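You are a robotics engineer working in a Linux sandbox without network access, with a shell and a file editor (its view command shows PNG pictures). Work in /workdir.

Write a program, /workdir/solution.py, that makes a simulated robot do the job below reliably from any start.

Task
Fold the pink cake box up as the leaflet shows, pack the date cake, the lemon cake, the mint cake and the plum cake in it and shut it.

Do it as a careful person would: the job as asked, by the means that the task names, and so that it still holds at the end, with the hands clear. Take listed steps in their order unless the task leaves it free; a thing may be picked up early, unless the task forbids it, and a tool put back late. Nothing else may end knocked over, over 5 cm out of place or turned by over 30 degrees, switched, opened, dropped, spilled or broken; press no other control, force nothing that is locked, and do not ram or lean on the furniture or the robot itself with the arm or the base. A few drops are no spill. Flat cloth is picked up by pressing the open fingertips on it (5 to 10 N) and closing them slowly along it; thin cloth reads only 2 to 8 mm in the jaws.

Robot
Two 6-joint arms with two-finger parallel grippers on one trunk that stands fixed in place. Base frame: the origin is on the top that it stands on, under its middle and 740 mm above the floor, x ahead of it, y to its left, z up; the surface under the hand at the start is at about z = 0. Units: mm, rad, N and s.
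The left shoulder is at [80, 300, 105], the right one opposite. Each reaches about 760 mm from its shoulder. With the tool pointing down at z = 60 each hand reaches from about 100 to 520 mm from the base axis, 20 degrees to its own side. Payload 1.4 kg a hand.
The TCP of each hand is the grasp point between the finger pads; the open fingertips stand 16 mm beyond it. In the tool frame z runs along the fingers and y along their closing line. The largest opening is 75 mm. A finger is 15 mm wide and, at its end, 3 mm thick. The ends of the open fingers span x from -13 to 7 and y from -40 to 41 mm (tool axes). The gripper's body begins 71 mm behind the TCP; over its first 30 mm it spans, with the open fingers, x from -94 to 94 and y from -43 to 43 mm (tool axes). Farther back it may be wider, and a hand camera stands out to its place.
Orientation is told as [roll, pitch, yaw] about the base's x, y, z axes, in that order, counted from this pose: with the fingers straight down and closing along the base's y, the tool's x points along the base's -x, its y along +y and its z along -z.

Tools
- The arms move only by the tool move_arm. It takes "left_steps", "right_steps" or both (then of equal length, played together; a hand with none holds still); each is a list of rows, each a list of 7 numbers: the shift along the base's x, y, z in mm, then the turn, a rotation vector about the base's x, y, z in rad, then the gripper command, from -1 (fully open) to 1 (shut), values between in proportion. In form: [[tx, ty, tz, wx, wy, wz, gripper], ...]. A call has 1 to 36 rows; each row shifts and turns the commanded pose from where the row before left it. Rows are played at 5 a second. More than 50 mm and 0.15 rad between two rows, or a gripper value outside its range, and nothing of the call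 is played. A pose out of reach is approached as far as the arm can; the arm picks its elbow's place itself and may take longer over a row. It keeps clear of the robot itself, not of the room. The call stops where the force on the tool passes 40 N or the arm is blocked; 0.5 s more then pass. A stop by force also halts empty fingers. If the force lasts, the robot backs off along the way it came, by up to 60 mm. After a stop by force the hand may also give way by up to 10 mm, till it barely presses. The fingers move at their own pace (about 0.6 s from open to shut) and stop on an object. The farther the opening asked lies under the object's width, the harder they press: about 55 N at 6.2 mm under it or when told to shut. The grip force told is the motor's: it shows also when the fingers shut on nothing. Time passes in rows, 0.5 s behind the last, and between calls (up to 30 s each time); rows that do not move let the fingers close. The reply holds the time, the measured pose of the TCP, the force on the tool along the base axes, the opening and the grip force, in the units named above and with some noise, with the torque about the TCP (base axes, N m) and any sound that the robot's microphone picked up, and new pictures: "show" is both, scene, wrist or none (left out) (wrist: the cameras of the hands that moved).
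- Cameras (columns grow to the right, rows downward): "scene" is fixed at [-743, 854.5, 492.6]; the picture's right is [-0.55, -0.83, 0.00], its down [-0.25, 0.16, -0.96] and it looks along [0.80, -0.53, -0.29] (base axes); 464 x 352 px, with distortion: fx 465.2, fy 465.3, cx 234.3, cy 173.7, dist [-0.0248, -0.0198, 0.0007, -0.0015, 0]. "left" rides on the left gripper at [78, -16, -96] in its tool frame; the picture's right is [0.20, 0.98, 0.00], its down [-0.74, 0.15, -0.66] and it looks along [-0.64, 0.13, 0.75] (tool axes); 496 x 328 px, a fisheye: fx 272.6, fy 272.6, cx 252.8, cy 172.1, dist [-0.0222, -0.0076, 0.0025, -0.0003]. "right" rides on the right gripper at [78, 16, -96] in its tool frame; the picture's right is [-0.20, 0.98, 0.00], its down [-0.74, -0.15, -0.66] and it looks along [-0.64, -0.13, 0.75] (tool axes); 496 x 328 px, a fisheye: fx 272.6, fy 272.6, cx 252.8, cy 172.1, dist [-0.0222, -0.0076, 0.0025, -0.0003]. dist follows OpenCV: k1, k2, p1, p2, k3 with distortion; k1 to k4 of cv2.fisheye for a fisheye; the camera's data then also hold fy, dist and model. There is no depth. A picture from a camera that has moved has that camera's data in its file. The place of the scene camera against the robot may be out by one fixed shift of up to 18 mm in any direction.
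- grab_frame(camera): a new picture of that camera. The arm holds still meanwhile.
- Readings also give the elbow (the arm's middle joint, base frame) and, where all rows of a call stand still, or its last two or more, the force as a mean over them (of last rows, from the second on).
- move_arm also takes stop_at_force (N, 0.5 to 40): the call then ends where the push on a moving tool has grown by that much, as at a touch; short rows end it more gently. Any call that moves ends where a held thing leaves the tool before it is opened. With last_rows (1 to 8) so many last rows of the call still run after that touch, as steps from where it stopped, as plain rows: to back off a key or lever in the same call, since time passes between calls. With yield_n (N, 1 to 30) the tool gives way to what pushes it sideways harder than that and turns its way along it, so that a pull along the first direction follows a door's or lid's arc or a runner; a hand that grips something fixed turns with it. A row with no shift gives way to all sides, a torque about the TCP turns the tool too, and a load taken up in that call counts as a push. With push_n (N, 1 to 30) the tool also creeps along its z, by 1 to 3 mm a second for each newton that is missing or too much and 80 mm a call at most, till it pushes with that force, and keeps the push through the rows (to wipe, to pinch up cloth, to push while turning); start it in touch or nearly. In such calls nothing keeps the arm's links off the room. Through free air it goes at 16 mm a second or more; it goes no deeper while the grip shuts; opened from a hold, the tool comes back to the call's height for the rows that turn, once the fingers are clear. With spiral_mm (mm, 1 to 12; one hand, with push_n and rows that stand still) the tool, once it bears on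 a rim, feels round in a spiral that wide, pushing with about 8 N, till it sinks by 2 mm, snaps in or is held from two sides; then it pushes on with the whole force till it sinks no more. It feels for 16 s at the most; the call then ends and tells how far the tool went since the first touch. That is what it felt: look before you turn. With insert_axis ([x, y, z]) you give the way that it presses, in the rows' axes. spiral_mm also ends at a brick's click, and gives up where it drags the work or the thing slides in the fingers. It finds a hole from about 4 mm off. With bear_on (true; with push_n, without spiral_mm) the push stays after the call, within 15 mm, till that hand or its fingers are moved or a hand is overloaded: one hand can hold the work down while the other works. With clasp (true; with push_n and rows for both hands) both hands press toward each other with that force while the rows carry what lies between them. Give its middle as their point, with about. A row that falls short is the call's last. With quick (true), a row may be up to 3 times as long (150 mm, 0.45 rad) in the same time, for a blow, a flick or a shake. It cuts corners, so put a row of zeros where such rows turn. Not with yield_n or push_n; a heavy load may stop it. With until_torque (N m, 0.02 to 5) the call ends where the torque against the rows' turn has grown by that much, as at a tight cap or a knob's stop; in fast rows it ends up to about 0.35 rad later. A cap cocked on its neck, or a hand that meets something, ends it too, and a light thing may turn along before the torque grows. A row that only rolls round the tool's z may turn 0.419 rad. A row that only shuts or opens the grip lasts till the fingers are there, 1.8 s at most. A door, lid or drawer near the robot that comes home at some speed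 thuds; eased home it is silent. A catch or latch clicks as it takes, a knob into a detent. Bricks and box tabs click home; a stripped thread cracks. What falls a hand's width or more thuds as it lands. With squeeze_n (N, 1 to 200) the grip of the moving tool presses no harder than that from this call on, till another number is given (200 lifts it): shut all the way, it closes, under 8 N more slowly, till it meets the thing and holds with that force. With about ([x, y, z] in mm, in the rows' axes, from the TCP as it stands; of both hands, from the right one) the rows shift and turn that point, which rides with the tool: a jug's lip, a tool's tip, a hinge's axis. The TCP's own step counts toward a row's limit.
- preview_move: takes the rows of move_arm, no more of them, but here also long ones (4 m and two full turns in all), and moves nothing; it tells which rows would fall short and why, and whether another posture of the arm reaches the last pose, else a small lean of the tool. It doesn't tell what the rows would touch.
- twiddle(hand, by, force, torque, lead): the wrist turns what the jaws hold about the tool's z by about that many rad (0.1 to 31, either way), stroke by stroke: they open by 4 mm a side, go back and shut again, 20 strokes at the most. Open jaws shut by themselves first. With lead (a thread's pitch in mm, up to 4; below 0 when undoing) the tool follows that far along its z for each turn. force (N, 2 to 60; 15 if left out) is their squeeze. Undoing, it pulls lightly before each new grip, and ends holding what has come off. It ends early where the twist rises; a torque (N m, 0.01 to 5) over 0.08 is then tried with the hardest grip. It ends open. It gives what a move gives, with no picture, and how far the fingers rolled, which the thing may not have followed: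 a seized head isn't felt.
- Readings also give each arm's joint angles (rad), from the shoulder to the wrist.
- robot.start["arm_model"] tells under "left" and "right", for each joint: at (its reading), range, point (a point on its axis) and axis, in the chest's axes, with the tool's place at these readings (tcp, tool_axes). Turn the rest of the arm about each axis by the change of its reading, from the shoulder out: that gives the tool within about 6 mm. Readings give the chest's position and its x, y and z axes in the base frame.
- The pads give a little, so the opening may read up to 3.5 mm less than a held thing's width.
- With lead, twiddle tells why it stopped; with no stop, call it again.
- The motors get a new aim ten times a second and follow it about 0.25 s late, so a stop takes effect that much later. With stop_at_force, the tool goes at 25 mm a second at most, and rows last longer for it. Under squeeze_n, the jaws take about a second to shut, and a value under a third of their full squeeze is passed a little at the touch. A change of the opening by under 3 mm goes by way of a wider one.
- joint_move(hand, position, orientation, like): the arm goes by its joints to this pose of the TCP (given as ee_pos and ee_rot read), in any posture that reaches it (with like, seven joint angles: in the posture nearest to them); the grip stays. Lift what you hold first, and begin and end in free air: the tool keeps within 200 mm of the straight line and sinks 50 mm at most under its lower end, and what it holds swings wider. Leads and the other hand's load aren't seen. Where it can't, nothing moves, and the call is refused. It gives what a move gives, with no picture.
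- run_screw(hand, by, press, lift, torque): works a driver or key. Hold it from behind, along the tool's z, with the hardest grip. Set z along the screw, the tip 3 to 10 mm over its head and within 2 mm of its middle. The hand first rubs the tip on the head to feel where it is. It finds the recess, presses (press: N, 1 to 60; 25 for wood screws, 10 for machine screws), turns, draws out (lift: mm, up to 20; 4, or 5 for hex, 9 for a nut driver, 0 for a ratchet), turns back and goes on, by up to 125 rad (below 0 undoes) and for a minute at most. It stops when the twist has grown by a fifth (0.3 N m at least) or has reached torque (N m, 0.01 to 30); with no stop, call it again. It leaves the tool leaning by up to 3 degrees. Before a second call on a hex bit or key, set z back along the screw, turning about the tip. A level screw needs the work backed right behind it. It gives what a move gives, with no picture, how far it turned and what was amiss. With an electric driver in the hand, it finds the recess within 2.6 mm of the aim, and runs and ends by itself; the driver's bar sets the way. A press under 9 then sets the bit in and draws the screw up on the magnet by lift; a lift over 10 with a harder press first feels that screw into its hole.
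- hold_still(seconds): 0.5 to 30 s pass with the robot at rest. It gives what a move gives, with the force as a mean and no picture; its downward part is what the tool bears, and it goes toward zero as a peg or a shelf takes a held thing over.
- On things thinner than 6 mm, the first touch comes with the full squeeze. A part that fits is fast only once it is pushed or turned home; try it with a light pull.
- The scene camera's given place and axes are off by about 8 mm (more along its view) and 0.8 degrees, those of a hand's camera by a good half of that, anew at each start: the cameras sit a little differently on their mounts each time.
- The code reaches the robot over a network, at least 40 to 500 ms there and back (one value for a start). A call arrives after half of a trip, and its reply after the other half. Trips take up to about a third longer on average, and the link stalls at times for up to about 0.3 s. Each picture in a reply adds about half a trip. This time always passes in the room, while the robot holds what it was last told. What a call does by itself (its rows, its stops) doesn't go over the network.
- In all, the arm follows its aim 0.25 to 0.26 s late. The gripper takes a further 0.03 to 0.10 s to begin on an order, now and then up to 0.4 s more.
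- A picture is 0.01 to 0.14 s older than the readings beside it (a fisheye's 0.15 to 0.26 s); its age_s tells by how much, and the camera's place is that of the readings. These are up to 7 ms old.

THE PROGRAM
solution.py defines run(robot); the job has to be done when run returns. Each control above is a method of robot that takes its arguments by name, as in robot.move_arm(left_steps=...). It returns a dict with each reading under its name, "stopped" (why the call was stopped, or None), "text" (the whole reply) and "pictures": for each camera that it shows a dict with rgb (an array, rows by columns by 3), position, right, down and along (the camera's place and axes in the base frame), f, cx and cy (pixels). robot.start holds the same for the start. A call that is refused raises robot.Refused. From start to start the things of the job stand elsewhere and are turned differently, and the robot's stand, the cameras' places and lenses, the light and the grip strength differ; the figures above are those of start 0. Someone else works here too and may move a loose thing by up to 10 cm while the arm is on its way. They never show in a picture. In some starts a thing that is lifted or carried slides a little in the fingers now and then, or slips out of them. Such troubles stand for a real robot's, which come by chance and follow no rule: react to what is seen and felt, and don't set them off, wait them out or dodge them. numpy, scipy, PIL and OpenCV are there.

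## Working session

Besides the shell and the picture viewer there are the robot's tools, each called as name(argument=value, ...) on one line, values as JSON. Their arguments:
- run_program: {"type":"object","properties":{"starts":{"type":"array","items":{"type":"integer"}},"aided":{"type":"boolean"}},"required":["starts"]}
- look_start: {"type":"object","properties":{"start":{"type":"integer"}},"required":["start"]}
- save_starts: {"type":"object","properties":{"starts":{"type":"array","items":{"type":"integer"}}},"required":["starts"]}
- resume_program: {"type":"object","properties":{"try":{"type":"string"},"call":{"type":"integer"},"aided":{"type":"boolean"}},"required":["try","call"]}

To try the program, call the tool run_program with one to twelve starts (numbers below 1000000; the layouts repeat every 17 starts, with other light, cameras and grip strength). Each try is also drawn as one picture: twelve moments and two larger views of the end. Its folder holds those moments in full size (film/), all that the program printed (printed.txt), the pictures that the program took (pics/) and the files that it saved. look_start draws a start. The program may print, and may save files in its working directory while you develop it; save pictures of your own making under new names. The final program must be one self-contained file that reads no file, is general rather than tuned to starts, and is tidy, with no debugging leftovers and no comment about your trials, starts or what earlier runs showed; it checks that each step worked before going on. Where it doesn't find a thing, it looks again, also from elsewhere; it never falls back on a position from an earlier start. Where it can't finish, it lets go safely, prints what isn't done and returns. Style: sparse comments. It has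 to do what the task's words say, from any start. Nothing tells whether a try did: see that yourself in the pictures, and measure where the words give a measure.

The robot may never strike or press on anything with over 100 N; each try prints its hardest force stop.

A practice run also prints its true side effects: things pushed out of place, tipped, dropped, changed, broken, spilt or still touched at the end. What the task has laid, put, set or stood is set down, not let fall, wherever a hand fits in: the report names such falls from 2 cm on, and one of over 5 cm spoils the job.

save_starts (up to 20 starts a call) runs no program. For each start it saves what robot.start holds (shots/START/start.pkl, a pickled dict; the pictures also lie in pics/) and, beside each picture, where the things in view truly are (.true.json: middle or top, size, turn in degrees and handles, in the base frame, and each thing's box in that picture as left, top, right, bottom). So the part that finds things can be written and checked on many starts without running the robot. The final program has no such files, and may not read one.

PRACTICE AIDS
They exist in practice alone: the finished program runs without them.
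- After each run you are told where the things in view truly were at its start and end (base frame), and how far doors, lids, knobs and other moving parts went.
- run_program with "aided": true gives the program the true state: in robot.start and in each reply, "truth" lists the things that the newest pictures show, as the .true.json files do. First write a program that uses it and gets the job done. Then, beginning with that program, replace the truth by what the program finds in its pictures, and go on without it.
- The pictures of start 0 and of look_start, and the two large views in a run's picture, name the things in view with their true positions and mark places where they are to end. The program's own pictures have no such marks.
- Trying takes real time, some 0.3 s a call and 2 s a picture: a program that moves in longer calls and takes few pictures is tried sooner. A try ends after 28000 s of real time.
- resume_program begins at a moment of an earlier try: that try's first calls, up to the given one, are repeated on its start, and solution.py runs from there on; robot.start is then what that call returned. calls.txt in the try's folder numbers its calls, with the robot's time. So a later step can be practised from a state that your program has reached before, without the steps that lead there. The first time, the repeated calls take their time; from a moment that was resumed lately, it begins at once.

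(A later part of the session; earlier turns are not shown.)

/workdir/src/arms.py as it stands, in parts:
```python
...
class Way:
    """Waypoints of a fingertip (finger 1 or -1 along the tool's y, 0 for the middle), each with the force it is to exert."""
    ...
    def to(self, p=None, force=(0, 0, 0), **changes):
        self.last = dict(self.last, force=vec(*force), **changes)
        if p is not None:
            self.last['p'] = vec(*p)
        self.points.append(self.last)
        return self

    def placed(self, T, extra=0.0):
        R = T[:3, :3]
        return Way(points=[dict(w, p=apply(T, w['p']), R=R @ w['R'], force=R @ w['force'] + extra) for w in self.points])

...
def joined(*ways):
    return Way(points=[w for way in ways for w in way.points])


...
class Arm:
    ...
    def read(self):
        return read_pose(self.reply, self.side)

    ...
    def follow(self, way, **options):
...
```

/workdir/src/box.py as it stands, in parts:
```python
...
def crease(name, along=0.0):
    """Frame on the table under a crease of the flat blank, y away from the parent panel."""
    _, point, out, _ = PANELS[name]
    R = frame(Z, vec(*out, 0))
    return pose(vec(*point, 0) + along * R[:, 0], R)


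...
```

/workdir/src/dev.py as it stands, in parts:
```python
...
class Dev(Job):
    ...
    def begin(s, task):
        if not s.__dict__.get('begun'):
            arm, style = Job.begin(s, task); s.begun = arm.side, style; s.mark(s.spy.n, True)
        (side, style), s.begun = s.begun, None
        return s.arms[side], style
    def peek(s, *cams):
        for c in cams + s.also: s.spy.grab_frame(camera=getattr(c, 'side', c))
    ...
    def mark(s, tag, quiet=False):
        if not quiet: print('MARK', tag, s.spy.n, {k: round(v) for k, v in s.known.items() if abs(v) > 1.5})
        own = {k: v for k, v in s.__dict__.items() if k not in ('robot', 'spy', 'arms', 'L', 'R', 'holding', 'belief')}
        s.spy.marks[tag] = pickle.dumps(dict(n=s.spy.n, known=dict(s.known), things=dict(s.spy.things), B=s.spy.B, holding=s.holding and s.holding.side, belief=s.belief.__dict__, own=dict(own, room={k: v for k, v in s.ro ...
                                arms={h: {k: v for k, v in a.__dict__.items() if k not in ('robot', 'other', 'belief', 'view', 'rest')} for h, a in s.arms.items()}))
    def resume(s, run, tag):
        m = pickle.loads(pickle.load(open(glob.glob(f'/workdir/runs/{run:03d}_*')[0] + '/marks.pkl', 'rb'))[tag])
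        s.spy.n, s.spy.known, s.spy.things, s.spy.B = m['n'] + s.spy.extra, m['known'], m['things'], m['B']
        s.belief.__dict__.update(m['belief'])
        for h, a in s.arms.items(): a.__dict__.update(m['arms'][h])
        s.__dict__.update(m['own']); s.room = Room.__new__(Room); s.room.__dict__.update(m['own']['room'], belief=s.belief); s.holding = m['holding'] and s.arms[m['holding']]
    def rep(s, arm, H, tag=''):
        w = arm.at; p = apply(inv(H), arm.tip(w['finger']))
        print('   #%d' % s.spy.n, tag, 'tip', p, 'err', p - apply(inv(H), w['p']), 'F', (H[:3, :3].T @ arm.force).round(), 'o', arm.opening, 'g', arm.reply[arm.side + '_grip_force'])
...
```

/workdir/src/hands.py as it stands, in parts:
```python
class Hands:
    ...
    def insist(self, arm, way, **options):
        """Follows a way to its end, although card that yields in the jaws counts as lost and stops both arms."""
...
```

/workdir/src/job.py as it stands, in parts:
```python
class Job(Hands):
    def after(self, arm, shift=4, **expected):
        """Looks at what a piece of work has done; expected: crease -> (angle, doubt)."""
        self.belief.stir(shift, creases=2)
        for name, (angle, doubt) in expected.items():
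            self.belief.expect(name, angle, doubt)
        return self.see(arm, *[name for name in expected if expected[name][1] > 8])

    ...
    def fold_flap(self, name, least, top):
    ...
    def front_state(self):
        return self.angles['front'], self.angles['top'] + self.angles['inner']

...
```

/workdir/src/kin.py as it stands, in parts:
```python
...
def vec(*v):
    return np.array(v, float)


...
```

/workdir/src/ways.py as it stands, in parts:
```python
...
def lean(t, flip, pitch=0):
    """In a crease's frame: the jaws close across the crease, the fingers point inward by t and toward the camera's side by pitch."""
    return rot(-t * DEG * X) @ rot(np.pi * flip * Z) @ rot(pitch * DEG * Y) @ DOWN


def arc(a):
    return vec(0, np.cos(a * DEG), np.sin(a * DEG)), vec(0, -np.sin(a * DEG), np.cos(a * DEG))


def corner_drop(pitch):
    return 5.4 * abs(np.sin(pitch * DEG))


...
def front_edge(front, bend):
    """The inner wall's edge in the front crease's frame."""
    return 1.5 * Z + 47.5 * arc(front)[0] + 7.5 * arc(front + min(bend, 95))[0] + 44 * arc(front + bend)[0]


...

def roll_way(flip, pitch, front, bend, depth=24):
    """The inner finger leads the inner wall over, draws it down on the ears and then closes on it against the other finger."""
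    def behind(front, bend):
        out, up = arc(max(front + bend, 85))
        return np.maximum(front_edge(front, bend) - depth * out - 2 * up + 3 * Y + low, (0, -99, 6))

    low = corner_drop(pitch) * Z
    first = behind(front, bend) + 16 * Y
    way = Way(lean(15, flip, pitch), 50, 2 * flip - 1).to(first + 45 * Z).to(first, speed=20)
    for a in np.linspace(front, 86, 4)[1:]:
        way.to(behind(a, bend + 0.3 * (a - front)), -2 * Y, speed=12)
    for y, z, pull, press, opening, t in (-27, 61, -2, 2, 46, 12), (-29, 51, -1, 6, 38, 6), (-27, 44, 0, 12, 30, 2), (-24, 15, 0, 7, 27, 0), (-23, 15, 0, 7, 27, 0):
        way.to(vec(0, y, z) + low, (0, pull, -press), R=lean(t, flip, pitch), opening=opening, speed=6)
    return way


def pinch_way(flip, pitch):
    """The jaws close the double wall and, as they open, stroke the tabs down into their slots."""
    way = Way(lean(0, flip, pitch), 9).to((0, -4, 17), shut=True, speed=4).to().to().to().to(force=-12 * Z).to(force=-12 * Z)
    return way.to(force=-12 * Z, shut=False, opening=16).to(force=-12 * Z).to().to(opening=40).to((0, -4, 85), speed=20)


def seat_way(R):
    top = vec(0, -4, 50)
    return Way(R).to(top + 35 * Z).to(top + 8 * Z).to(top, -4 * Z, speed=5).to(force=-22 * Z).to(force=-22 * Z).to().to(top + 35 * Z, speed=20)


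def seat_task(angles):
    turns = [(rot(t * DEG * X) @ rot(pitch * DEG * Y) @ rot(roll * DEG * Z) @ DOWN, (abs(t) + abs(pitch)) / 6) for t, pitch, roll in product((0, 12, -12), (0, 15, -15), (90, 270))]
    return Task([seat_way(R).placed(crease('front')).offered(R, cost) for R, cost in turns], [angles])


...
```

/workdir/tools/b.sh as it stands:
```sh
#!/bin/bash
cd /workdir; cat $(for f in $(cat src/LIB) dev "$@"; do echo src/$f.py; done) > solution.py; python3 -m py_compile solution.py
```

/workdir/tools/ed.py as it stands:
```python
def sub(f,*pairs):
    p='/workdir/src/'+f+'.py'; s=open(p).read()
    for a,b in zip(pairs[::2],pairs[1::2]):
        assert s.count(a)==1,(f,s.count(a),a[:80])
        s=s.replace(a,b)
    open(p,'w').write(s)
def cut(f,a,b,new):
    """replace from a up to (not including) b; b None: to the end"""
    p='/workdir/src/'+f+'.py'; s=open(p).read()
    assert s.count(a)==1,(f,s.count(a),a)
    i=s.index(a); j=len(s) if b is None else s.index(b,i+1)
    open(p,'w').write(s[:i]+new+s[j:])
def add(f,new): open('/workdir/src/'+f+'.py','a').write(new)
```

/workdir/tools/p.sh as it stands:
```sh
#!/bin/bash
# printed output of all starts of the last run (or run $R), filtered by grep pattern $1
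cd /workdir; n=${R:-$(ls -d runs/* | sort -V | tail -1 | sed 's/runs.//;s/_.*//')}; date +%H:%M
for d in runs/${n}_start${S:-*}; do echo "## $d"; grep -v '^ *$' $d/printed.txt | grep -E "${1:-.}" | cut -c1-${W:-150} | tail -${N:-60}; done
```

```bash
cd /workdir && grep -l "click" runs/*/printed.txt; f=$(grep -l click runs/*/printed.txt | head -1); grep -v '^ *$' $f | cut -c1-150 | tail -12; for f in $(grep -l "o 8\.[0-9]" runs/0[3-6]*/printed.txt); do echo $f; grep -v '^ *$' $f | cut -c1-130 | grep -B8 -A9 -m1 "o 8\.[0-9]"; done | tail -64
```

```text
runs/057_start1/printed.txt
  File "solution.py", line 1061, in begin
    self.hold(self.arms[OTHER[plan.side]], plan.hold, task.press)
    ~~~~~~~~~^^^^^^^^^^^^^^^^^^^^^^^^^^^^^^^^^^^^^^^^^^^^^^^^^^^^
  File "solution.py", line 1031, in hold
    arm.follow(way)
    ~~~~~~~~~~^^^^^
  File "solution.py", line 400, in follow
    return self.play(q, load, [0 if w['shut'] else w['opening'] for w in fine], **options)
           ~~~~~~~~~^^^^^^^^^^^^^^^^^^^^^^^^^^^^^^^^^^^^^^^^^^^^^^^^^^^^^^^^^^^^^^^^^^^^^^
  File "solution.py", line 437, in play
    raise (Slip if 'left the tool' in self.reply['stopped'] else Trouble)(f'the {self.side} arm was {self.reply["stopped"]}')
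<run_path>.Trouble: the right arm was stopped in row 5 (right hand): the force on the tool passed its limit at 40 N (the readings are from after the s
   #159 truth top:131, fear+:93, fear-:93
   #160  tip [ 1.2 -6.5 28.9] err [ 1.2 18.5  3.9] F [-0. -4. -3.] o 26.9 g 1.3
   #161 truth front:12, top:136, fear+:94, fear-:94
   #162  tip [ 2.  -2.2 27.3] err [ 2.  15.4  5.8] F [ 1. -4. -3.] o 20.2 g 1.5
   #163 truth inner:6, front:9, top:140, fear+:93, fear-:93
   #164  tip [ 2.1  3.7 27.8] err [ 2.1 12.7 11.8] F [  4.   3. -10.] o 12.3 g 20.9
   #165 truth inner:4, front:-0, fear+:86, fear-:86
   #166  tip [ 2.3  9.5 34.3] err [ 2.3 18.5 18.3] F [  6.   3. -15.] o 8.0 g 42.1
   #167 truth inner:-2, fear+:80, top:136, fear-:80
MARK rolled 167 {'fear+': 80, 'top': 136, 'inner': -2, 'side+': 72, 'fear-': 80, 'bear+': 52, 'side-': 70, 'bear-': 92}
runs/050_start1/printed.txt
   #170  tip [  2.8 -30.4  32.4] err [2.8 0.7 1.9] F [-1. -3. -2.] o 32.7 g 3.1
   #171 truth inner:76, top:62, front:88, fear+:89, fear-:90
   #172  tip [  2.2 -25.1  27.5] err [ 2.2 -0.1  2.4] F [ 0. -2. -4.] o 27.1 g 2.0
   #173 truth inner:84, top:66
   #174  tip [  2.7 -17.3  24.6] err [2.7 0.2 3.2] F [ 0. -1. -3.] o 18.5 g 3.2
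   #175 truth inner:98, front:90, fear+:91, fear-:92, side+:88
   #176  tip [ 2.  -6.7 24. ] err [2.  2.3 8. ] F [  3.   4. -12.] o 9.0 g 15.2
   #177 truth inner:110, top:67, fear+:90, fear-:90
   #178  tip [ 2.1 -7.3 16.9] err [2.1 1.7 0.9] F [ 4.  0. -6.] o 8.8 g 19.8
   #179 truth inner:113
MARK rolled 179 {'fear+': 90, 'front': 90, 'top': 67, 'inner': 113, 'side+': 88, 'fear-': 90, 'bear+': 22, 'side-': 88, 'bear-': 5
runs/051_start1/printed.txt
   #0 truth box (256,178,26), inner:113, front:90, top:67, fear+:90, side-:88, fear-:90, side+:88, bear-:5, bear+:22
   #180  tip [ 1.9 -4.  16.8] err [ 1.9 -0.   0.8] F [ 3.  1. -4.] o 8.8 g 20.1
   #182  tip [ 1.9 -3.9 16.9] err [1.9 0.1 0.9] F [ 2. -0. -4.] o 8.8 g 20.1
   #184  tip [ 0.1 -4.  15.6] err [ 0.1  0.  -0.4] F [  2.   1. -13.] o 8.8 g 20.5
   #186  tip [-2.3 -6.8 12.9] err [-2.3 -2.8 -3.1] F [  0.  -0. -20.] o 8.8 g 20.3
   #188 left hand out of reach, approached as far as the arm can: row 2 (row 2: the arm would meet the other arm; short by 5.0 mm 
Traceback (most recent call last):
  File "solution.py", line 1190, in run
    try: main(d)
         ~~~~^^^
  File "solution.py", line 1199, in main
runs/052_start1/printed.txt
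   #0 truth box (256,178,26), inner:113, front:90, top:67, fear+:90, side-:88, fear-:90, side+:88, bear-:5, bear+:22
   #184  tip [ 2.1 -4.1 17.2] err [ 2.1 -0.1  1.2] F [ 2. -0. -3.] o 8.8 g 19.9
   #186  tip [ 2.5 -4.6 16.8] err [ 2.5 -0.6  0.8] F [ 0. -1. -3.] o 14.1 g 1.7
   #187 truth box (257,178,26), inner:110, top:63
   #188  tip [ 1.2 -4.  16.3] err [ 1.2 -0.   0.3] F [ 0. -0. -3.] o 20.4 g 1.2
   #189 truth box (259,179,26), inner:106, top:59
   #190  tip [ 1.4 -4.6 15.5] err [ 1.4 -0.6 -0.5] F [-1. -2. -2.] o 30.2 g 1.4
   #191 truth box (263,181,25), inner:100, front:88, top:53
   #192  tip [-0.3 -4.8 15.1] err [-0.3 -0.8 -0.9] F [-1. -1. -1.] o 8.2 g 60.2
   #193 truth box (254,177,26), front:90, inner:118, top:61
   #194  tip [-0.3 -4.7 15.2] err [-0.3 -0.7 -0.8] F [-1. -2. -2.] o 8.2 g 60.1
runs/056_start1/printed.txt
   #161 truth inner:51
   #162  tip [  2.3 -17.7  25.3] err [ 2.3 -0.7  3.3] F [ 1.  0. -6.] o 20.9 g 9.5
   #163 truth inner:63, top:96
   #164  tip [  1.1 -15.5  25.6] err [ 1.1 -2.5  4.6] F [ 2.  2. -8.] o 18.3 g 18.8
   #165 truth inner:78, top:84, front:90, side-:89
   #166 stopped in row 1 (left hand): the held thing left the tool; the commanded pose is now the measured one
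   #167  tip [ 2.2 -7.9 25.4] err [2.2 1.1 4.4] F [ 3. -1. -9.] o 10.4 g 9.1
   #168 truth inner:108, top:69
   #169  tip [ 2.1 -7.1 25. ] err [2.1 1.9 4. ] F [ 2.  0. -8.] o 8.6 g 47.0
   #170 truth inner:106, top:75, side+:89
MARK pinched 170 {'fear+': 90, 'front': 90, 'top': 75, 'inner': 106, 'side+': 89, 'fear-': 90, 'bear+': 22, 'side-': 89, 'bear-': 
   #171  tip [-0.3 -8.2 21. ] err [-0.3  0.8  0. ] F [  1.   1. -20.] o 8.6 g 47.2
   #173  tip [-3.7 -9.9 12.6] err [-3.7 -0.9 -8.4] F [0. 0. 0.] o 11.7 g 0.3
   #174 truth box (254,177,27), inner:102, top:77
   #175  tip [  2.  -18.9  22.8] err [2.  0.1 1.8] F [0. 1. 1.] o 30.2 g 0.1
   #177  tip [ -0.8 -19.   69.8] err [-0.8 -0.  -0.2] F [ 0. -1.  1.] o 30.2 g 0.1
MARK rolled 178 {'fear+': 90, 'front': 90, 'top': 77, 'inner': 102, 'side+': 89, 'fear-': 90, 'bear+': 22, 'side-': 89, 'bear-': 5
```

```bash
cd /workdir && cat > src/t1.py <<'E'

def main(d):
    d.resume(88, 179)
    arm, style = d.begin(None)
    H = d.B @ crease('front')
    way = roll_way(*style, *d.front_state()); n = len(way.points)
    R = lean(4, *style)
    arm.follow(way[:n - 3].to((0, -20, 51), (0, 2, -8)).to((0, -12, 50), (0, 2, -8)).placed(H), squeeze_n=200); d.rep(arm, H); d.peek(arm)
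    d.robot.hold_still(seconds=25); d.peek(arm)
    arm.follow(joined(way[n - 3:], Way(lean(0, *style), 9).to((0, -4, 22), shut=True, speed=4).to().to()).placed(H)); d.rep(arm, H); d.peek(arm)
    for sq, z in (10, 20), (10, 10), (6, 8):
        d.insist(arm, Way(lean(0, *style), 9).to((0, -4, z), -4 * Z, shut=True, speed=4).to(force=-4 * Z).to(force=-4 * Z).placed(H), squeeze_n=sq); d.rep(arm, H); d.peek(arm)
    d.insist(arm, Way(lean(0, *style), 40).to((0, -4, 15)).to((0, -4, 85)).placed(H)); d.rep(arm, H); d.peek(arm)
E
tools/b.sh t1
```

```text
(no output)
```

resume_program(try="088_start1", call=179, aided=true)

```text
start 1: the program ran to its end; ended at 518 s after 14 calls; force stops 0; side effects: cake box lid is still touched; picture: runs/092_start1/film.png
truly, at the start (base frame, mm): pink cake box middle [316.0, 192.0, 2.0], turned 103.0 degrees; date cake middle [674.0, 112.0, 20.0], turned 104.0 degrees; pink cake box inside top [314.0, 192.0, 3.0], turned 103.0 degrees; lemon cake middle [659.0, 201.0, 20.0], turned 100.0 degrees; mint cake middle [570.0, 185.0, 20.0], turned 104.0 degrees; plum cake middle [585.0, 97.0, 20.0], turned 92.0 degrees; pink cake box right front ear middle [402.0, 320.0, 2.0], turned to -0.0 degrees (shut 90.0, open 0.0); pink cake box front wall middle [424.0, 217.0, 2.0], turned to -0.0 degrees (shut 90.0, open 0.0); pink cake box wall top middle [451.0, 223.0, 2.0], turned to -0.0 degrees (shut 90.0, open 0.0); pink cake box inner wall middle [477.0, 230.0, 2.0], turned to 0.0 degrees (shut 90.0, open 0.0); pink cake box right side middle [292.0, 295.0, 2.0], turned to 0.0 degrees (shut 90.0, open 0.0); pink cake box left front ear middle [449.0, 115.0, 2.0], turned to -0.0 degrees (shut 90.0,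 open 0.0); pink cake box right back ear middle [185.0, 270.0, 2.0], turned to 0.0 degrees (shut 90.0, open 0.0); pink cake box left side middle [340.0, 89.0, 2.0], turned to 0.0 degrees (shut 90.0, open 0.0); cake box leaflet middle [601.0, -169.0, 133.0], turned 166.0 degrees; pink cake box back wall middle [208.0, 167.0, 2.0], turned to -0.0 degrees (shut 90.0, open 0.0)
truly, at the end (base frame, mm): pink cake box middle [339.0, 162.0, 2.0], turned 130.0 degrees; date cake middle [674.0, 112.0, 20.0], turned 104.0 degrees; pink cake box inside top [338.0, 161.0, 3.0], turned 130.0 degrees; lemon cake middle [659.0, 201.0, 20.0], turned 100.0 degrees; mint cake middle [570.0, 185.0, 20.0], turned 104.0 degrees; plum cake middle [585.0, 97.0, 20.0], turned 92.0 degrees; pink cake box wall top middle [403.0, 216.0, 50.0], turned to 77.0 degrees (shut 90.0, open 0.0); pink cake box lid flap middle [96.0, -42.0, 2.0], turned to 0.3 degrees (shut 90.0, open 0.0); pink cake box lid middle [174.0, 23.0, 1.0], turned to -0.0 degrees (shut 90.0, open 0.0); pink cake box inner wall middle [400.0, 213.0, 27.0], turned to 101.9 degrees (shut 90.0, open 0.0); pink cake box front wall middle [406.0, 218.0, 26.0], turned to 89.6 degrees (shut 90.0, open 0.0); pink cake box right front ear middle [369.0, 256.0, 26.0], turned to 89.6 degrees (shut 90.0, open 0.0); pink cake box left lid wing middle [233.0, -52.0, 2.0], turned to 0.9 degrees (shut 90.0, open 0.0); pink cake box left front ear middle [437.0, 175.0, 26.0], turned to 89.6 degrees (shut 90.0, open 0.0); pink cake box right lid wing middle [110.0, 94.0, 2.0], turned to 0.1 degrees (shut 90.0, open 0.0); pink cake box right side middle [286.0, 225.0, 26.0], turned to 88.6 degrees (shut 90.0, open 0.0)
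truly, parts that move: pink cake box right front ear turns from 90 (shut) to 0 (open) degrees: -0 at the start, -0 to 90.6 on the way, 89.6 at the end; pink cake box front wall turns from 90 (shut) to 0 (open) degrees: -0 at the start, -0 to 90.1 on the way, 89.6 at the end; pink cake box wall top turns from 90 (shut) to 0 (open) degrees: -0 at the start, -0 to 94.6 on the way, 77 at the end; pink cake box inner wall turns from 90 (shut) to 0 (open) degrees: 0 at the start, 0 to 109.2 on the way, 101.9 at the end; pink cake box right side turns from 90 (shut) to 0 (open) degrees: 0 at the start, 0 to 90.3 on the way, 88.6 at the end; pink cake box left front ear turns from 90 (shut) to 0 (open) degrees: -0 at the start, -0 to 93.8 on the way, 89.6 at the end; pink cake box right back ear turns from 90 (shut) to 0 (open) degrees: 0 at the start, 0 to 0 on the way, 0 at the end; pink cake box left side turns from 90 (shut) to 0 (open) degrees: 0 at the start, 0 to 88.6 on the way, 88.6 at the end
```

```bash
cd /workdir && tools/p.sh
```

```text
03:38
## runs/092_start1
   #180  tip [ -1.3 -19.7  49.9] err [-1.3 -7.7 -0.1] F [-0.  4. -8.] o 38.6 g 2.3
   #181 truth top:94, inner:13, front:86, fear+:90, fear-:93, side+:90
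   #183 truth fear-:89
   #184  tip [-9.3 -3.3 14. ] err [-9.3  0.7 -8. ] F [2. 3. 4.] o 8.5 g 58.6
   #185 truth box (339,162,40) tilt 1, front:90, inner:109, top:71, lid:6, side+:88, side-:88
   #186  tip [-8.4 -3.4 14.6] err [-8.4  0.6 -5.4] F [ 1. -1.  1.] o 9.1 g 12.9
   #187 truth box (339,162,40) tilt 2, lid:4
   #188  tip [-7.8 -2.1  7.4] err [-7.8  1.9 -2.6] F [ 1. -2. -7.] o 9.1 g 12.1
   #189 truth inner:107, top:73, lid:-0
   #190  tip [-7.5 -2.1  6.8] err [-7.5  1.9 -1.2] F [ 2. -1. -7.] o 9.2 g 6.9
   #191 truth inner:104, top:76
   #192  tip [-1.2 -4.1 83.1] err [-1.2 -0.1 -1.9] F [0. 1. 2.] o 40.1 g 0.0
   #193 truth inner:102
```

```bash
cd /workdir && cat > src/t1.py <<'E'

def main(d):
    d.resume(88, 179)
    arm, style = d.begin(None)
    H = d.B @ crease('front')
    way = roll_way(*style, *d.front_state()); n = len(way.points)
    arm.follow(way[:n - 3].placed(H), squeeze_n=200)
    d.insist(arm, joined(way[n - 3:], Way(lean(0, *style), 9).to((0, -4, 26), shut=True, speed=4).to().to()).placed(H)); d.rep(arm, H); d.peek(arm)
    for sq in 7, 5, 3.5:
        d.insist(arm, Way(lean(0, *style), 9).to((0, -4, 26), 5 * Z, shut=True).to(force=5 * Z).to(force=5 * Z).placed(H), squeeze_n=sq); d.rep(arm, H); d.peek(arm)
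        d.insist(arm, Way(lean(0, *style), 9).to((0, -4, 8), -6 * Z, shut=True, speed=3).to(force=-6 * Z).placed(H)); d.rep(arm, H); d.peek(arm)
    d.insist(arm, Way(lean(0, *style), 40).to((0, -4, 8), -3 * Z).to((0, -4, 85)).placed(H)); d.rep(arm, H); d.peek(arm)
    d.mark('let go')
E
tools/b.sh t1
```

```text
(no output)
```

resume_program(try="088_start1", call=179, aided=true)

```text
start 1: the program ran to its end; ended at 500 s after 17 calls; force stops 0; side effects: cake box lid is still touched; picture: runs/093_start1/film.png
truly, at the start (base frame, mm): pink cake box middle [316.0, 192.0, 2.0], turned 103.0 degrees; date cake middle [674.0, 112.0, 20.0], turned 104.0 degrees; pink cake box inside top [314.0, 192.0, 3.0], turned 103.0 degrees; lemon cake middle [659.0, 201.0, 20.0], turned 100.0 degrees; mint cake middle [570.0, 185.0, 20.0], turned 104.0 degrees; plum cake middle [585.0, 97.0, 20.0], turned 92.0 degrees; pink cake box right front ear middle [402.0, 320.0, 2.0], turned to -0.0 degrees (shut 90.0, open 0.0); pink cake box front wall middle [424.0, 217.0, 2.0], turned to -0.0 degrees (shut 90.0, open 0.0); pink cake box wall top middle [451.0, 223.0, 2.0], turned to -0.0 degrees (shut 90.0, open 0.0); pink cake box inner wall middle [477.0, 230.0, 2.0], turned to 0.0 degrees (shut 90.0, open 0.0); pink cake box right side middle [292.0, 295.0, 2.0], turned to 0.0 degrees (shut 90.0, open 0.0); pink cake box left front ear middle [449.0, 115.0, 2.0], turned to -0.0 degrees (shut 90.0, open 0.0); pink cake box right back ear middle [185.0, 270.0, 2.0], turned to 0.0 degrees (shut 90.0, open 0.0); pink cake box left side middle [340.0, 89.0, 2.0], turned to 0.0 degrees (shut 90.0, open 0.0); cake box leaflet middle [601.0,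 -169.0, 133.0], turned 166.0 degrees; pink cake box back wall middle [208.0, 167.0, 2.0], turned to -0.0 degrees (shut 90.0, open 0.0)
truly, at the end (base frame, mm): pink cake box middle [344.0, 158.0, 2.0], turned 129.0 degrees; date cake middle [674.0, 112.0, 20.0], turned 104.0 degrees; pink cake box inside top [343.0, 157.0, 3.0], turned 129.0 degrees; lemon cake middle [659.0, 201.0, 20.0], turned 100.0 degrees; mint cake middle [570.0, 185.0, 20.0], turned 104.0 degrees; plum cake middle [585.0, 97.0, 20.0], turned 92.0 degrees; pink cake box wall top middle [409.0, 211.0, 50.0], turned to 75.7 degrees (shut 90.0, open 0.0); pink cake box lid flap middle [97.0, -41.0, 2.0], turned to 0.3 degrees (shut 90.0, open 0.0); pink cake box lid middle [176.0, 22.0, 1.0], turned to -0.0 degrees (shut 90.0, open 0.0); pink cake box inner wall middle [406.0, 209.0, 28.0], turned to 103.2 degrees (shut 90.0, open 0.0); pink cake box front wall middle [411.0, 213.0, 26.0], turned to 89.6 degrees (shut 90.0, open 0.0); pink cake box right front ear middle [375.0, 252.0, 26.0], turned to 89.6 degrees (shut 90.0, open 0.0); pink cake box left lid wing middle [233.0, -54.0, 2.0], turned to 1.0 degrees (shut 90.0, open 0.0); pink cake box left front ear middle [442.0, 170.0, 26.0], turned to 89.6 degrees (shut 90.0, open 0.0); pink cake box right side middle [292.0, 222.0, 26.0], turned to 88.6 degrees (shut 90.0, open 0.0); pink cake box right lid wing middle [113.0, 95.0, 2.0], turned to 0.1 degrees (shut 90.0, open 0.0)
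truly, parts that move: pink cake box right front ear turns from 90 (shut) to 0 (open) degrees: -0 at the start, -0 to 101.5 on the way, 89.6 at the end; pink cake box front wall turns from 90 (shut) to 0 (open) degrees: -0 at the start, -0 to 91.4 on the way, 89.6 at the end; pink cake box wall top turns from 90 (shut) to 0 (open) degrees: -0 at the start, -0 to 75.9 on the way, 75.7 at the end; pink cake box inner wall turns from 90 (shut) to 0 (open) degrees: 0 at the start, 0 to 108.8 on the way, 103.2 at the end; pink cake box right side turns from 90 (shut) to 0 (open) degrees: 0 at the start, 0 to 88.6 on the way, 88.6 at the end; pink cake box left front ear turns from 90 (shut) to 0 (open) degrees: -0 at the start, -0 to 103.3 on the way, 89.6 at the end; pink cake box right back ear turns from 90 (shut) to 0 (open) degrees: 0 at the start, 0 to 0 on the way, 0 at the end; pink cake box left side turns from 90 (shut) to 0 (open) degrees: 0 at the start, 0 to 88.6 on the way, 88.5 at the end
```

```bash
cd /workdir && tools/p.sh
```

```text
03:40
## runs/093_start1
   #181  tip [-11.4  -2.7  13. ] err [-11.4   1.3 -13. ] F [0. 2. 3.] o 8.4 g 59.4
   #182 truth box (339,162,40) tilt 1, front:90, inner:109, top:71, fear+:90, lid:6, fear-:90, side+:88, side-:88
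   #183  tip [-5.9 -4.9 24.4] err [-5.9 -0.9 -1.6] F [2. 3. 5.] o 10.4 g 10.9
   #184 truth box (342,159,39) tilt 5, lid:8
   #185  tip [-2.6  0.8  7. ] err [-2.6  4.8 -1. ] F [ 1. -0. -8.] o 9.3 g 4.8
   #186 truth box (343,159,39), inner:106, top:74, lid:-0
   #187  tip [-4.6 -4.6 26. ] err [-4.6 -0.6 -0. ] F [1. 1. 4.] o 10.9 g 8.6
   #188 truth box (343,158,39) tilt 5, lid:8
   #189  tip [-1.6  0.3  7.4] err [-1.6  4.3 -0.6] F [-0. -0. -8.] o 10.0 g 3.8
   #190 truth box (344,159,39), top:75, lid:-0
   #191  tip [-4.5 -4.7 26.6] err [-4.5 -0.7  0.6] F [2. 2. 3.] o 11.2 g 8.4
   #192 truth box (343,158,39) tilt 5, lid:7
   #193  tip [-0.3  0.1  7.1] err [-0.3  4.1 -0.9] F [ 1. -1. -9.] o 8.9 g 22.8
   #194 truth box (344,158,39), top:76, lid:-0
   #195  tip [-0.3 -3.9 83.3] err [-0.3  0.1 -1.7] F [-2. -2.  1.] o 39.9 g 0.1
   #196 truth inner:103
MARK let go 196 {'fear+': 90, 'front': 90, 'top': 76, 'inner': 103, 'side+': 89, 'fear-': 90, 'bear+': 95, 'side-': 89, 'bear-': 88}
```

```bash
cd /workdir && python3 - <<'E'
exec(open('tools/ed.py').read())
sub('ways',"(-24, 15, 0, 7, 27, 0), (-23, 15, 0, 7, 27, 0)","(-24, 22, 0, 3, 27, 0), (-23, 22, 0, 3, 27, 0)")
E
cat > src/t1.py <<'E'

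def main(d):
    d.resume(88, 179)
    arm, style = d.begin(None)
    H = d.B @ crease('front')
    way = roll_way(*style, *d.front_state()); n = len(way.points)
    arm.follow(way[:n - 3].placed(H), squeeze_n=200)
    d.insist(arm, joined(way[n - 3:], Way(lean(0, *style), 9).to((0, -4, 24), shut=True, speed=4).to().to()).placed(H)); d.rep(arm, H); d.peek(arm)
    for f in 10, 16, 22, 28:
        d.insist(arm, Way(lean(0, *style), 9).to((0, -4, 24), -f * Z, shut=True).to(force=-f * Z).to(force=-f * Z).placed(H), squeeze_n=12); d.rep(arm, H); d.peek(arm)
    d.insist(arm, Way(lean(0, *style), 9).to((0, -4, 10), -3 * Z, shut=True).to(opening=40, shut=False).to((0, -4, 85)).placed(H)); d.rep(arm, H); d.peek(arm)
    d.mark('let go')
E
tools/b.sh t1
```

```text
(no output)
```

resume_program(try="088_start1", call=179, aided=true)

```text
start 1: the program ran to its end; ended at 494 s after 13 calls; force stops 0; side effects: cake box lid is still touched; picture: runs/094_start1/film.png
truly, at the start (base frame, mm): pink cake box middle [316.0, 192.0, 2.0], turned 103.0 degrees; date cake middle [674.0, 112.0, 20.0], turned 104.0 degrees; pink cake box inside top [314.0, 192.0, 3.0], turned 103.0 degrees; lemon cake middle [659.0, 201.0, 20.0], turned 100.0 degrees; mint cake middle [570.0, 185.0, 20.0], turned 104.0 degrees; plum cake middle [585.0, 97.0, 20.0], turned 92.0 degrees; pink cake box right front ear middle [402.0, 320.0, 2.0], turned to -0.0 degrees (shut 90.0, open 0.0); pink cake box front wall middle [424.0, 217.0, 2.0], turned to -0.0 degrees (shut 90.0, open 0.0); pink cake box wall top middle [451.0, 223.0, 2.0], turned to -0.0 degrees (shut 90.0, open 0.0); pink cake box inner wall middle [477.0, 230.0, 2.0], turned to 0.0 degrees (shut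 90.0, open 0.0); pink cake box right side middle [292.0, 295.0, 2.0], turned to 0.0 degrees (shut 90.0, open 0.0); pink cake box left front ear middle [449.0, 115.0, 2.0], turned to -0.0 degrees (shut 90.0, open 0.0); pink cake box right back ear middle [185.0, 270.0, 2.0], turned to 0.0 degrees (shut 90.0, open 0.0); pink cake box left side middle [340.0, 89.0, 2.0], turned to 0.0 degrees (shut 90.0, open 0.0); cake box leaflet middle [601.0, -169.0, 133.0], turned 166.0 degrees; pink cake box back wall middle [208.0, 167.0, 2.0], turned to -0.0 degrees (shut 90.0, open 0.0)
truly, at the end (base frame, mm): pink cake box middle [338.0, 162.0, 2.0], turned 130.0 degrees; date cake middle [674.0, 112.0, 20.0], turned 104.0 degrees; pink cake box inside top [337.0, 161.0, 3.0], turned 130.0 degrees; lemon cake middle [659.0, 201.0, 20.0], turned 100.0 degrees; mint cake middle [570.0, 185.0, 20.0], turned 104.0 degrees; plum cake middle [585.0, 97.0, 20.0], turned 92.0 degrees; pink cake box inner wall middle [411.0, 224.0, 57.0], turned to 52.3 degrees (shut 90.0, open 0.0); pink cake box lid flap middle [96.0, -42.0, 2.0], turned to 0.3 degrees (shut 90.0, open 0.0); pink cake box lid middle [173.0, 23.0, 1.0], turned to 0.3 degrees (shut 90.0, open 0.0); pink cake box wall top middle [427.0, 237.0, 42.0], turned to 47.6 degrees (shut 90.0, open 0.0); pink cake box front wall middle [416.0, 228.0, 20.0], turned to 50.8 degrees (shut 90.0, open 0.0); pink cake box right front ear middle [367.0, 260.0, 29.0], turned to 87.2 degrees (shut 90.0, open 0.0); pink cake box left front ear middle [441.0, 174.0, 30.0], turned to 85.5 degrees (shut 90.0, open 0.0); pink cake box left lid wing middle [233.0, -52.0, 2.0], turned to 1.0 degrees (shut 90.0, open 0.0); pink cake box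 right lid wing middle [109.0, 94.0, 2.0], turned to 0.1 degrees (shut 90.0, open 0.0); pink cake box right side middle [284.0, 227.0, 26.0], turned to 81.9 degrees (shut 90.0, open 0.0)
truly, parts that move: pink cake box right front ear turns from 90 (shut) to 0 (open) degrees: -0 at the start, -0 to 101.5 on the way, 87.2 at the end; pink cake box front wall turns from 90 (shut) to 0 (open) degrees: -0 at the start, -0 to 91.4 on the way, 50.8 at the end; pink cake box wall top turns from 90 (shut) to 0 (open) degrees: -0 at the start, -0 to 85 on the way, 47.6 at the end; pink cake box inner wall turns from 90 (shut) to 0 (open) degrees: 0 at the start, 0 to 98.3 on the way, 52.3 at the end; pink cake box right side turns from 90 (shut) to 0 (open) degrees: 0 at the start, 0 to 89 on the way, 81.9 at the end; pink cake box left front ear turns from 90 (shut) to 0 (open) degrees: -0 at the start, -0 to 103.3 on the way, 85.5 at the end; pink cake box right back ear turns from 90 (shut) to 0 (open) degrees: 0 at the start, 0 to 0 on the way, 0 at the end; pink cake box left side turns from 90 (shut) to 0 (open) degrees: 0 at the start, 0 to 89 on the way, 80.3 at the end
```

```bash
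cd /workdir && tools/p.sh
```

```text
03:42
## runs/094_start1
   #181  tip [ 0.6 -6.7 31.3] err [ 0.6 -2.7  7.3] F [ 2.  0. -5.] o 15.0 g 59.4
   #182 truth top:85, inner:77, front:90, fear+:91, fear-:91, side+:89, side-:89
   #183  tip [ 3.4 -4.7 33.9] err [ 3.4 -0.7  9.9] F [  2.  -0. -17.] o 15.3 g 16.2
   #184 truth inner:78
   #185  tip [ 2.1 -5.8 31.4] err [ 2.1 -1.8  7.4] F [  1.  -1. -23.] o 15.3 g 15.7
   #187  tip [ 3.  -5.5 30.7] err [ 3.  -1.5  6.7] F [  1.  -1. -27.] o 15.4 g 15.8
   #189  tip [-4.5 -3.4  6.9] err [ -4.5   0.6 -17.1] F [ -5.  -2. -21.] o 16.1 g 9.1
   #190 truth box (338,162,40), inner:98, top:73
   #191  tip [  1.  -10.9  83.4] err [ 1.  -6.9 -1.6] F [-0.  2.  1.] o 39.8 g 0.1
   #192 truth inner:52, top:48, front:51, fear+:87, fear-:86, side+:82
MARK let go 192 {'fear+': 87, 'front': 51, 'top': 48, 'inner': 52, 'side+': 82, 'fear-': 86, 'bear+': 95, 'side-': 88, 'bear-': 88}
```

```bash
cd /workdir && python3 - <<'E'
exec(open('tools/ed.py').read())
cut('ways',"def roll_way(","\n\ndef seat_way",'''def roll_way(flip, pitch, front, bend, depth=24):
    """The inner finger leads the inner wall over and presses it down on the ears."""
    def behind(front, bend):
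        out, up = arc(max(front + bend, 85))
        return np.maximum(front_edge(front, bend) - depth * out - 2 * up + 3 * Y + low, (0, -99, 6))

    low = corner_drop(pitch) * Z
    first = behind(front, bend) + 16 * Y
    way = Way(lean(15, flip, pitch), 50, 2 * flip - 1).to(first + 45 * Z).to(first, speed=20)
    for a in np.linspace(front, 86, 4)[1:]:
        way.to(behind(a, bend + 0.3 * (a - front)), -2 * Y, speed=12)
    for y, z, pull, press, opening, t in (-25, 61, -2, 2, 46, 12), (-24, 52, -1, 6, 38, 6), (-16, 50, 2, 8, 34, 4):
        way.to(vec(0, y, z) + low, (0, pull, -press), R=lean(t, flip, pitch), opening=opening, speed=6)
    return way


def fork_way(flip, pitch):
    """The half open jaws go down over both walls as far as the floor."""
    way = Way(lean(0, flip, pitch), 30, 2 * flip - 1).to((0, -28, 53), (0, -2, -3), speed=6).to((0, -27, 46), -12 * Z)
    return way.to((0, -24, 8), -7 * Z, opening=27).to((0, -23, 6), -7 * Z)


def pinch_way(flip, pitch):
    """The jaws close the double wall; then, with a light grip, they stroke the tabs into their slots; then they press the ridge."""
    R, floor = lean(0, flip, pitch), vec(0, -4, 4 + corner_drop(pitch))
    close = Way(R, 27).to(floor + vec(0, -7, 11)).to().to(floor + 11 * Z, shut=True, opening=9, speed=4).to().to()
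    stroke = close[-1:].to().to(floor, -14 * Z, speed=3).to(force=-14 * Z)
    leave = Way(R, 30).to(floor, -6 * Z).to(force=-3 * Z).to(floor + 75 * Z, speed=20)
    return close, stroke, leave
''')
cut('ways',"def seat_way(","\n\ndef seat_task",'''def seat_way(R, opening=0):
    top = vec(0, -5, 50)
    way = Way(R, opening).to(top + 35 * Z).to(top + 8 * Z).to(top, -4 * Z, speed=5)
    return way.to(force=-24 * Z).to(force=-24 * Z).to().to(top + 35 * Z, speed=20)
''')
E
cat > src/t1.py <<'E'

def main(d):
    d.resume(88, 179)
    arm, style = d.begin(None)
    H = d.B @ crease('front')
    arm.follow(roll_way(*style, *d.front_state()).placed(H), squeeze_n=200); d.rep(arm, H)
    d.robot.hold_still(seconds=30); d.peek(arm)
    close, stroke, leave = pinch_way(*style)
    d.insist(arm, joined(fork_way(*style), close).placed(H)); d.rep(arm, H)
    d.insist(arm, stroke.placed(H), squeeze_n=6); d.rep(arm, H); d.peek(arm)
    d.insist(arm, leave.placed(H)); d.rep(arm, H); d.peek(arm)
    d.insist(arm, seat_way(lean(0, *style), 6).placed(H), squeeze_n=200); d.rep(arm, H)
    d.after(arm, front=(90, 0.5), top=(90, 0.5), inner=(90, 0.5), **{n + s: (90, 0.5) for n in ('side', 'fear') for s in '+-'})
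    d.mark('seated')
E
tools/b.sh t1
```

```text
(no output)
```

resume_program(try="088_start1", call=179, aided=true)

```text
start 1: the program ran to its end; ended at 526 s after 10 calls; force stops 0; side effects: cake box lid is still touched; picture: runs/095_start1/film.png
truly, at the start (base frame, mm): pink cake box middle [316.0, 192.0, 2.0], turned 103.0 degrees; date cake middle [674.0, 112.0, 20.0], turned 104.0 degrees; pink cake box inside top [314.0, 192.0, 3.0], turned 103.0 degrees; lemon cake middle [659.0, 201.0, 20.0], turned 100.0 degrees; mint cake middle [570.0, 185.0, 20.0], turned 104.0 degrees; plum cake middle [585.0, 97.0, 20.0], turned 92.0 degrees; pink cake box right front ear middle [402.0, 320.0, 2.0], turned to -0.0 degrees (shut 90.0, open 0.0); pink cake box front wall middle [424.0, 217.0, 2.0], turned to -0.0 degrees (shut 90.0, open 0.0); pink cake box wall top middle [451.0, 223.0, 2.0], turned to -0.0 degrees (shut 90.0, open 0.0); pink cake box inner wall middle [477.0, 230.0, 2.0], turned to 0.0 degrees (shut 90.0, open 0.0); pink cake box right side middle [292.0, 295.0, 2.0], turned to 0.0 degrees (shut 90.0, open 0.0); pink cake box left front ear middle [449.0, 115.0, 2.0], turned to -0.0 degrees (shut 90.0, open 0.0); pink cake box right back ear middle [185.0, 270.0, 2.0], turned to 0.0 degrees (shut 90.0, open 0.0); pink cake box left side middle [340.0, 89.0, 2.0], turned to 0.0 degrees (shut 90.0, open 0.0); cake box leaflet middle [601.0, -169.0, 133.0], turned 166.0 degrees; pink cake box back wall middle [208.0, 167.0, 2.0], turned to -0.0 degrees (shut 90.0, open 0.0)
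truly, at the end (base frame, mm): pink cake box middle [340.0, 161.0, 2.0], turned 130.0 degrees; date cake middle [674.0, 112.0, 20.0], turned 104.0 degrees; pink cake box inside top [339.0, 160.0, 3.0], turned 130.0 degrees; lemon cake middle [659.0, 201.0, 20.0], turned 100.0 degrees; mint cake middle [570.0, 185.0, 20.0], turned 104.0 degrees; plum cake middle [585.0, 97.0, 20.0], turned 92.0 degrees; pink cake box wall top middle [404.0, 215.0, 50.0], turned to 87.4 degrees (shut 90.0, open 0.0); pink cake box lid flap middle [97.0, -42.0, 2.0], turned to 0.3 degrees (shut 90.0, open 0.0); pink cake box lid middle [174.0, 23.0, 1.0], turned to 0.0 degrees (shut 90.0, open 0.0); pink cake box inner wall middle [402.0, 212.0, 26.0], turned to 91.7 degrees (shut 90.0, open 0.0); pink cake box front wall middle [407.0, 217.0, 26.0], turned to 89.4 degrees (shut 90.0, open 0.0); pink cake box right front ear middle [371.0, 255.0, 26.0], turned to 89.6 degrees (shut 90.0, open 0.0); pink cake box left lid wing middle [233.0, -53.0, 2.0], turned to 0.9 degrees (shut 90.0, open 0.0); pink cake box left front ear middle [438.0, 174.0, 26.0], turned to 89.6 degrees (shut 90.0, open 0.0); pink cake box right lid wing middle [110.0, 94.0, 2.0], turned to 0.1 degrees (shut 90.0, open 0.0); pink cake box right side middle [288.0, 224.0, 26.0], turned to 89.1 degrees (shut 90.0, open 0.0)
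truly, parts that move: pink cake box right front ear turns from 90 (shut) to 0 (open) degrees: -0 at the start, -0 to 89.6 on the way, 89.6 at the end; pink cake box front wall turns from 90 (shut) to 0 (open) degrees: -0 at the start, -0 to 90 on the way, 89.4 at the end; pink cake box wall top turns from 90 (shut) to 0 (open) degrees: -0 at the start, -0 to 94.2 on the way, 87.4 at the end; pink cake box inner wall turns from 90 (shut) to 0 (open) degrees: 0 at the start, 0 to 106.1 on the way, 91.7 at the end; pink cake box right side turns from 90 (shut) to 0 (open) degrees: 0 at the start, 0 to 89.9 on the way, 89.1 at the end; pink cake box left front ear turns from 90 (shut) to 0 (open) degrees: -0 at the start, -0 to 93.1 on the way, 89.6 at the end; pink cake box right back ear turns from 90 (shut) to 0 (open) degrees: 0 at the start, 0 to 0 on the way, 0 at the end; pink cake box left side turns from 90 (shut) to 0 (open) degrees: 0 at the start, 0 to 88.7 on the way, 88.7 at the end
```

```bash
cd /workdir && tools/p.sh
```

```text
03:44
## runs/095_start1
   #180  tip [ -0.8 -16.2  53.2] err [-0.8 -0.2  0.5] F [-1.  1. -9.] o 34.5 g 1.5
   #182 truth top:94, inner:10, front:82, fear-:89, side+:90
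   #183  tip [-11.5  -3.1  12. ] err [-11.5   0.9  -5.7] F [1. 1. 2.] o 8.5 g 52.1
   #184  tip [-7.5 -0.1  8.5] err [-7.5  3.9  1.8] F [  3.  -2. -21.] o 9.2 g 10.2
   #185 truth box (340,161,40), front:90, inner:102, top:78, side+:89, side-:89
   #186  tip [-1.6 -3.3 79.6] err [-1.6  0.7 -2.1] F [0. 1. 0.] o 30.5 g 0.0
   #187 truth top:80, inner:99
   #188 heard: click, click
   #188  tip [-0.  -5.4 84.4] err [-0.  -0.4 -0.6] F [0. 0. 2.] o 5.2 g 0.1
   #189 see l 0.75 h0.4 (340,161,40) d(-1,3,-1.1)
MARK seated 189 {'fear+': 90, 'front': 89, 'top': 87, 'inner': 92, 'side+': 89, 'fear-': 90, 'bear+': 95, 'side-': 89, 'bear-': 88}
```

```bash
cd /workdir && cat > src/t1.py <<'E'

def main(d):
    d.resume(95, 'seated')
    for n, least, top in ('wing+', 70, 135), ('wing-', 70, 135), ('tuck', 75, 145): d.fold_flap(n, least, top); d.mark(n)
E
tools/b.sh t1
```

```text
(no output)
```

resume_program(try="095_start1", call=189, aided=true)

```text
start 1: the program ran to its end; ended at 975 s after 172 calls; force stops 0; side effects: cake box lid is still touched; picture: runs/096_start1/film.png
truly, at the start (base frame, mm): pink cake box middle [316.0, 192.0, 2.0], turned 103.0 degrees; date cake middle [674.0, 112.0, 20.0], turned 104.0 degrees; pink cake box inside top [314.0, 192.0, 3.0], turned 103.0 degrees; lemon cake middle [659.0, 201.0, 20.0], turned 100.0 degrees; mint cake middle [570.0, 185.0, 20.0], turned 104.0 degrees; plum cake middle [585.0, 97.0, 20.0], turned 92.0 degrees; pink cake box right front ear middle [402.0, 320.0, 2.0], turned to -0.0 degrees (shut 90.0, open 0.0); pink cake box front wall middle [424.0, 217.0, 2.0], turned to -0.0 degrees (shut 90.0, open 0.0); pink cake box wall top middle [451.0, 223.0, 2.0], turned to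 -0.0 degrees (shut 90.0, open 0.0); pink cake box inner wall middle [477.0, 230.0, 2.0], turned to 0.0 degrees (shut 90.0, open 0.0); pink cake box right side middle [292.0, 295.0, 2.0], turned to 0.0 degrees (shut 90.0, open 0.0); pink cake box left front ear middle [449.0, 115.0, 2.0], turned to -0.0 degrees (shut 90.0, open 0.0); pink cake box right back ear middle [185.0, 270.0, 2.0], turned to 0.0 degrees (shut 90.0, open 0.0); pink cake box left side middle [340.0, 89.0, 2.0], turned to 0.0 degrees (shut 90.0, open 0.0); cake box leaflet middle [601.0, -169.0, 133.0], turned 166.0 degrees; pink cake box back wall middle [208.0, 167.0, 2.0], turned to -0.0 degrees (shut 90.0, open 0.0)
truly, at the end (base frame, mm): pink cake box middle [379.0, 192.0, 2.0], turned 140.0 degrees; date cake middle [674.0, 112.0, 20.0], turned 104.0 degrees; pink cake box inside top [378.0, 191.0, 3.0], turned 140.0 degrees; lemon cake middle [659.0, 201.0, 20.0], turned 100.0 degrees; mint cake middle [570.0, 185.0, 20.0], turned 104.0 degrees; plum cake middle [585.0, 97.0, 20.0], turned 92.0 degrees; pink cake box lid middle [241.0, 26.0, 1.0], turned to 0.1 degrees (shut 90.0, open 0.0); pink cake box lid flap middle [182.0, -45.0, 18.0], turned to 58.4 degrees (shut 90.0, open 0.0); pink cake box left lid wing middle [301.0, -28.0, 20.0], turned to 77.6 degrees (shut 90.0, open 0.0); pink cake box right lid wing middle [174.0, 77.0, 19.0], turned to 68.3 degrees (shut 90.0, open 0.0); pink cake box back wall middle [308.0, 107.0, 2.0], turned to -0.1 degrees (shut 90.0, open 0.0); pink cake box left back ear middle [367.0, 92.0, 26.0], turned to 87.0 degrees (shut 90.0, open 0.0); pink cake box right back ear middle [285.0, 165.0, 26.0], turned to 95.0 degrees (shut 90.0, open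 0.0); pink cake box right side middle [316.0, 245.0, 26.0], turned to 89.0 degrees (shut 90.0, open 0.0); pink cake box left side middle [442.0, 140.0, 26.0], turned to 89.0 degrees (shut 90.0, open 0.0); pink cake box inner wall middle [430.0, 254.0, 26.0], turned to 91.8 degrees (shut 90.0, open 0.0)
truly, parts that move: pink cake box right front ear turns from 90 (shut) to 0 (open) degrees: -0 at the start, -0 to 89.6 on the way, 89.6 at the end; pink cake box front wall turns from 90 (shut) to 0 (open) degrees: -0 at the start, -0 to 90 on the way, 89.4 at the end; pink cake box wall top turns from 90 (shut) to 0 (open) degrees: -0 at the start, -0 to 94.2 on the way, 87.4 at the end; pink cake box inner wall turns from 90 (shut) to 0 (open) degrees: 0 at the start, 0 to 106.1 on the way, 91.8 at the end; pink cake box right side turns from 90 (shut) to 0 (open) degrees: 0 at the start, 0 to 89.9 on the way, 89 at the end; pink cake box left front ear turns from 90 (shut) to 0 (open) degrees: -0 at the start, -0 to 93.1 on the way, 89.6 at the end; pink cake box right back ear turns from 90 (shut) to 0 (open) degrees: 0 at the start, 0 to 95.2 on the way, 95 at the end; pink cake box left side turns from 90 (shut) to 0 (open) degrees: 0 at the start, 0 to 90 on the way, 89 at the end
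```

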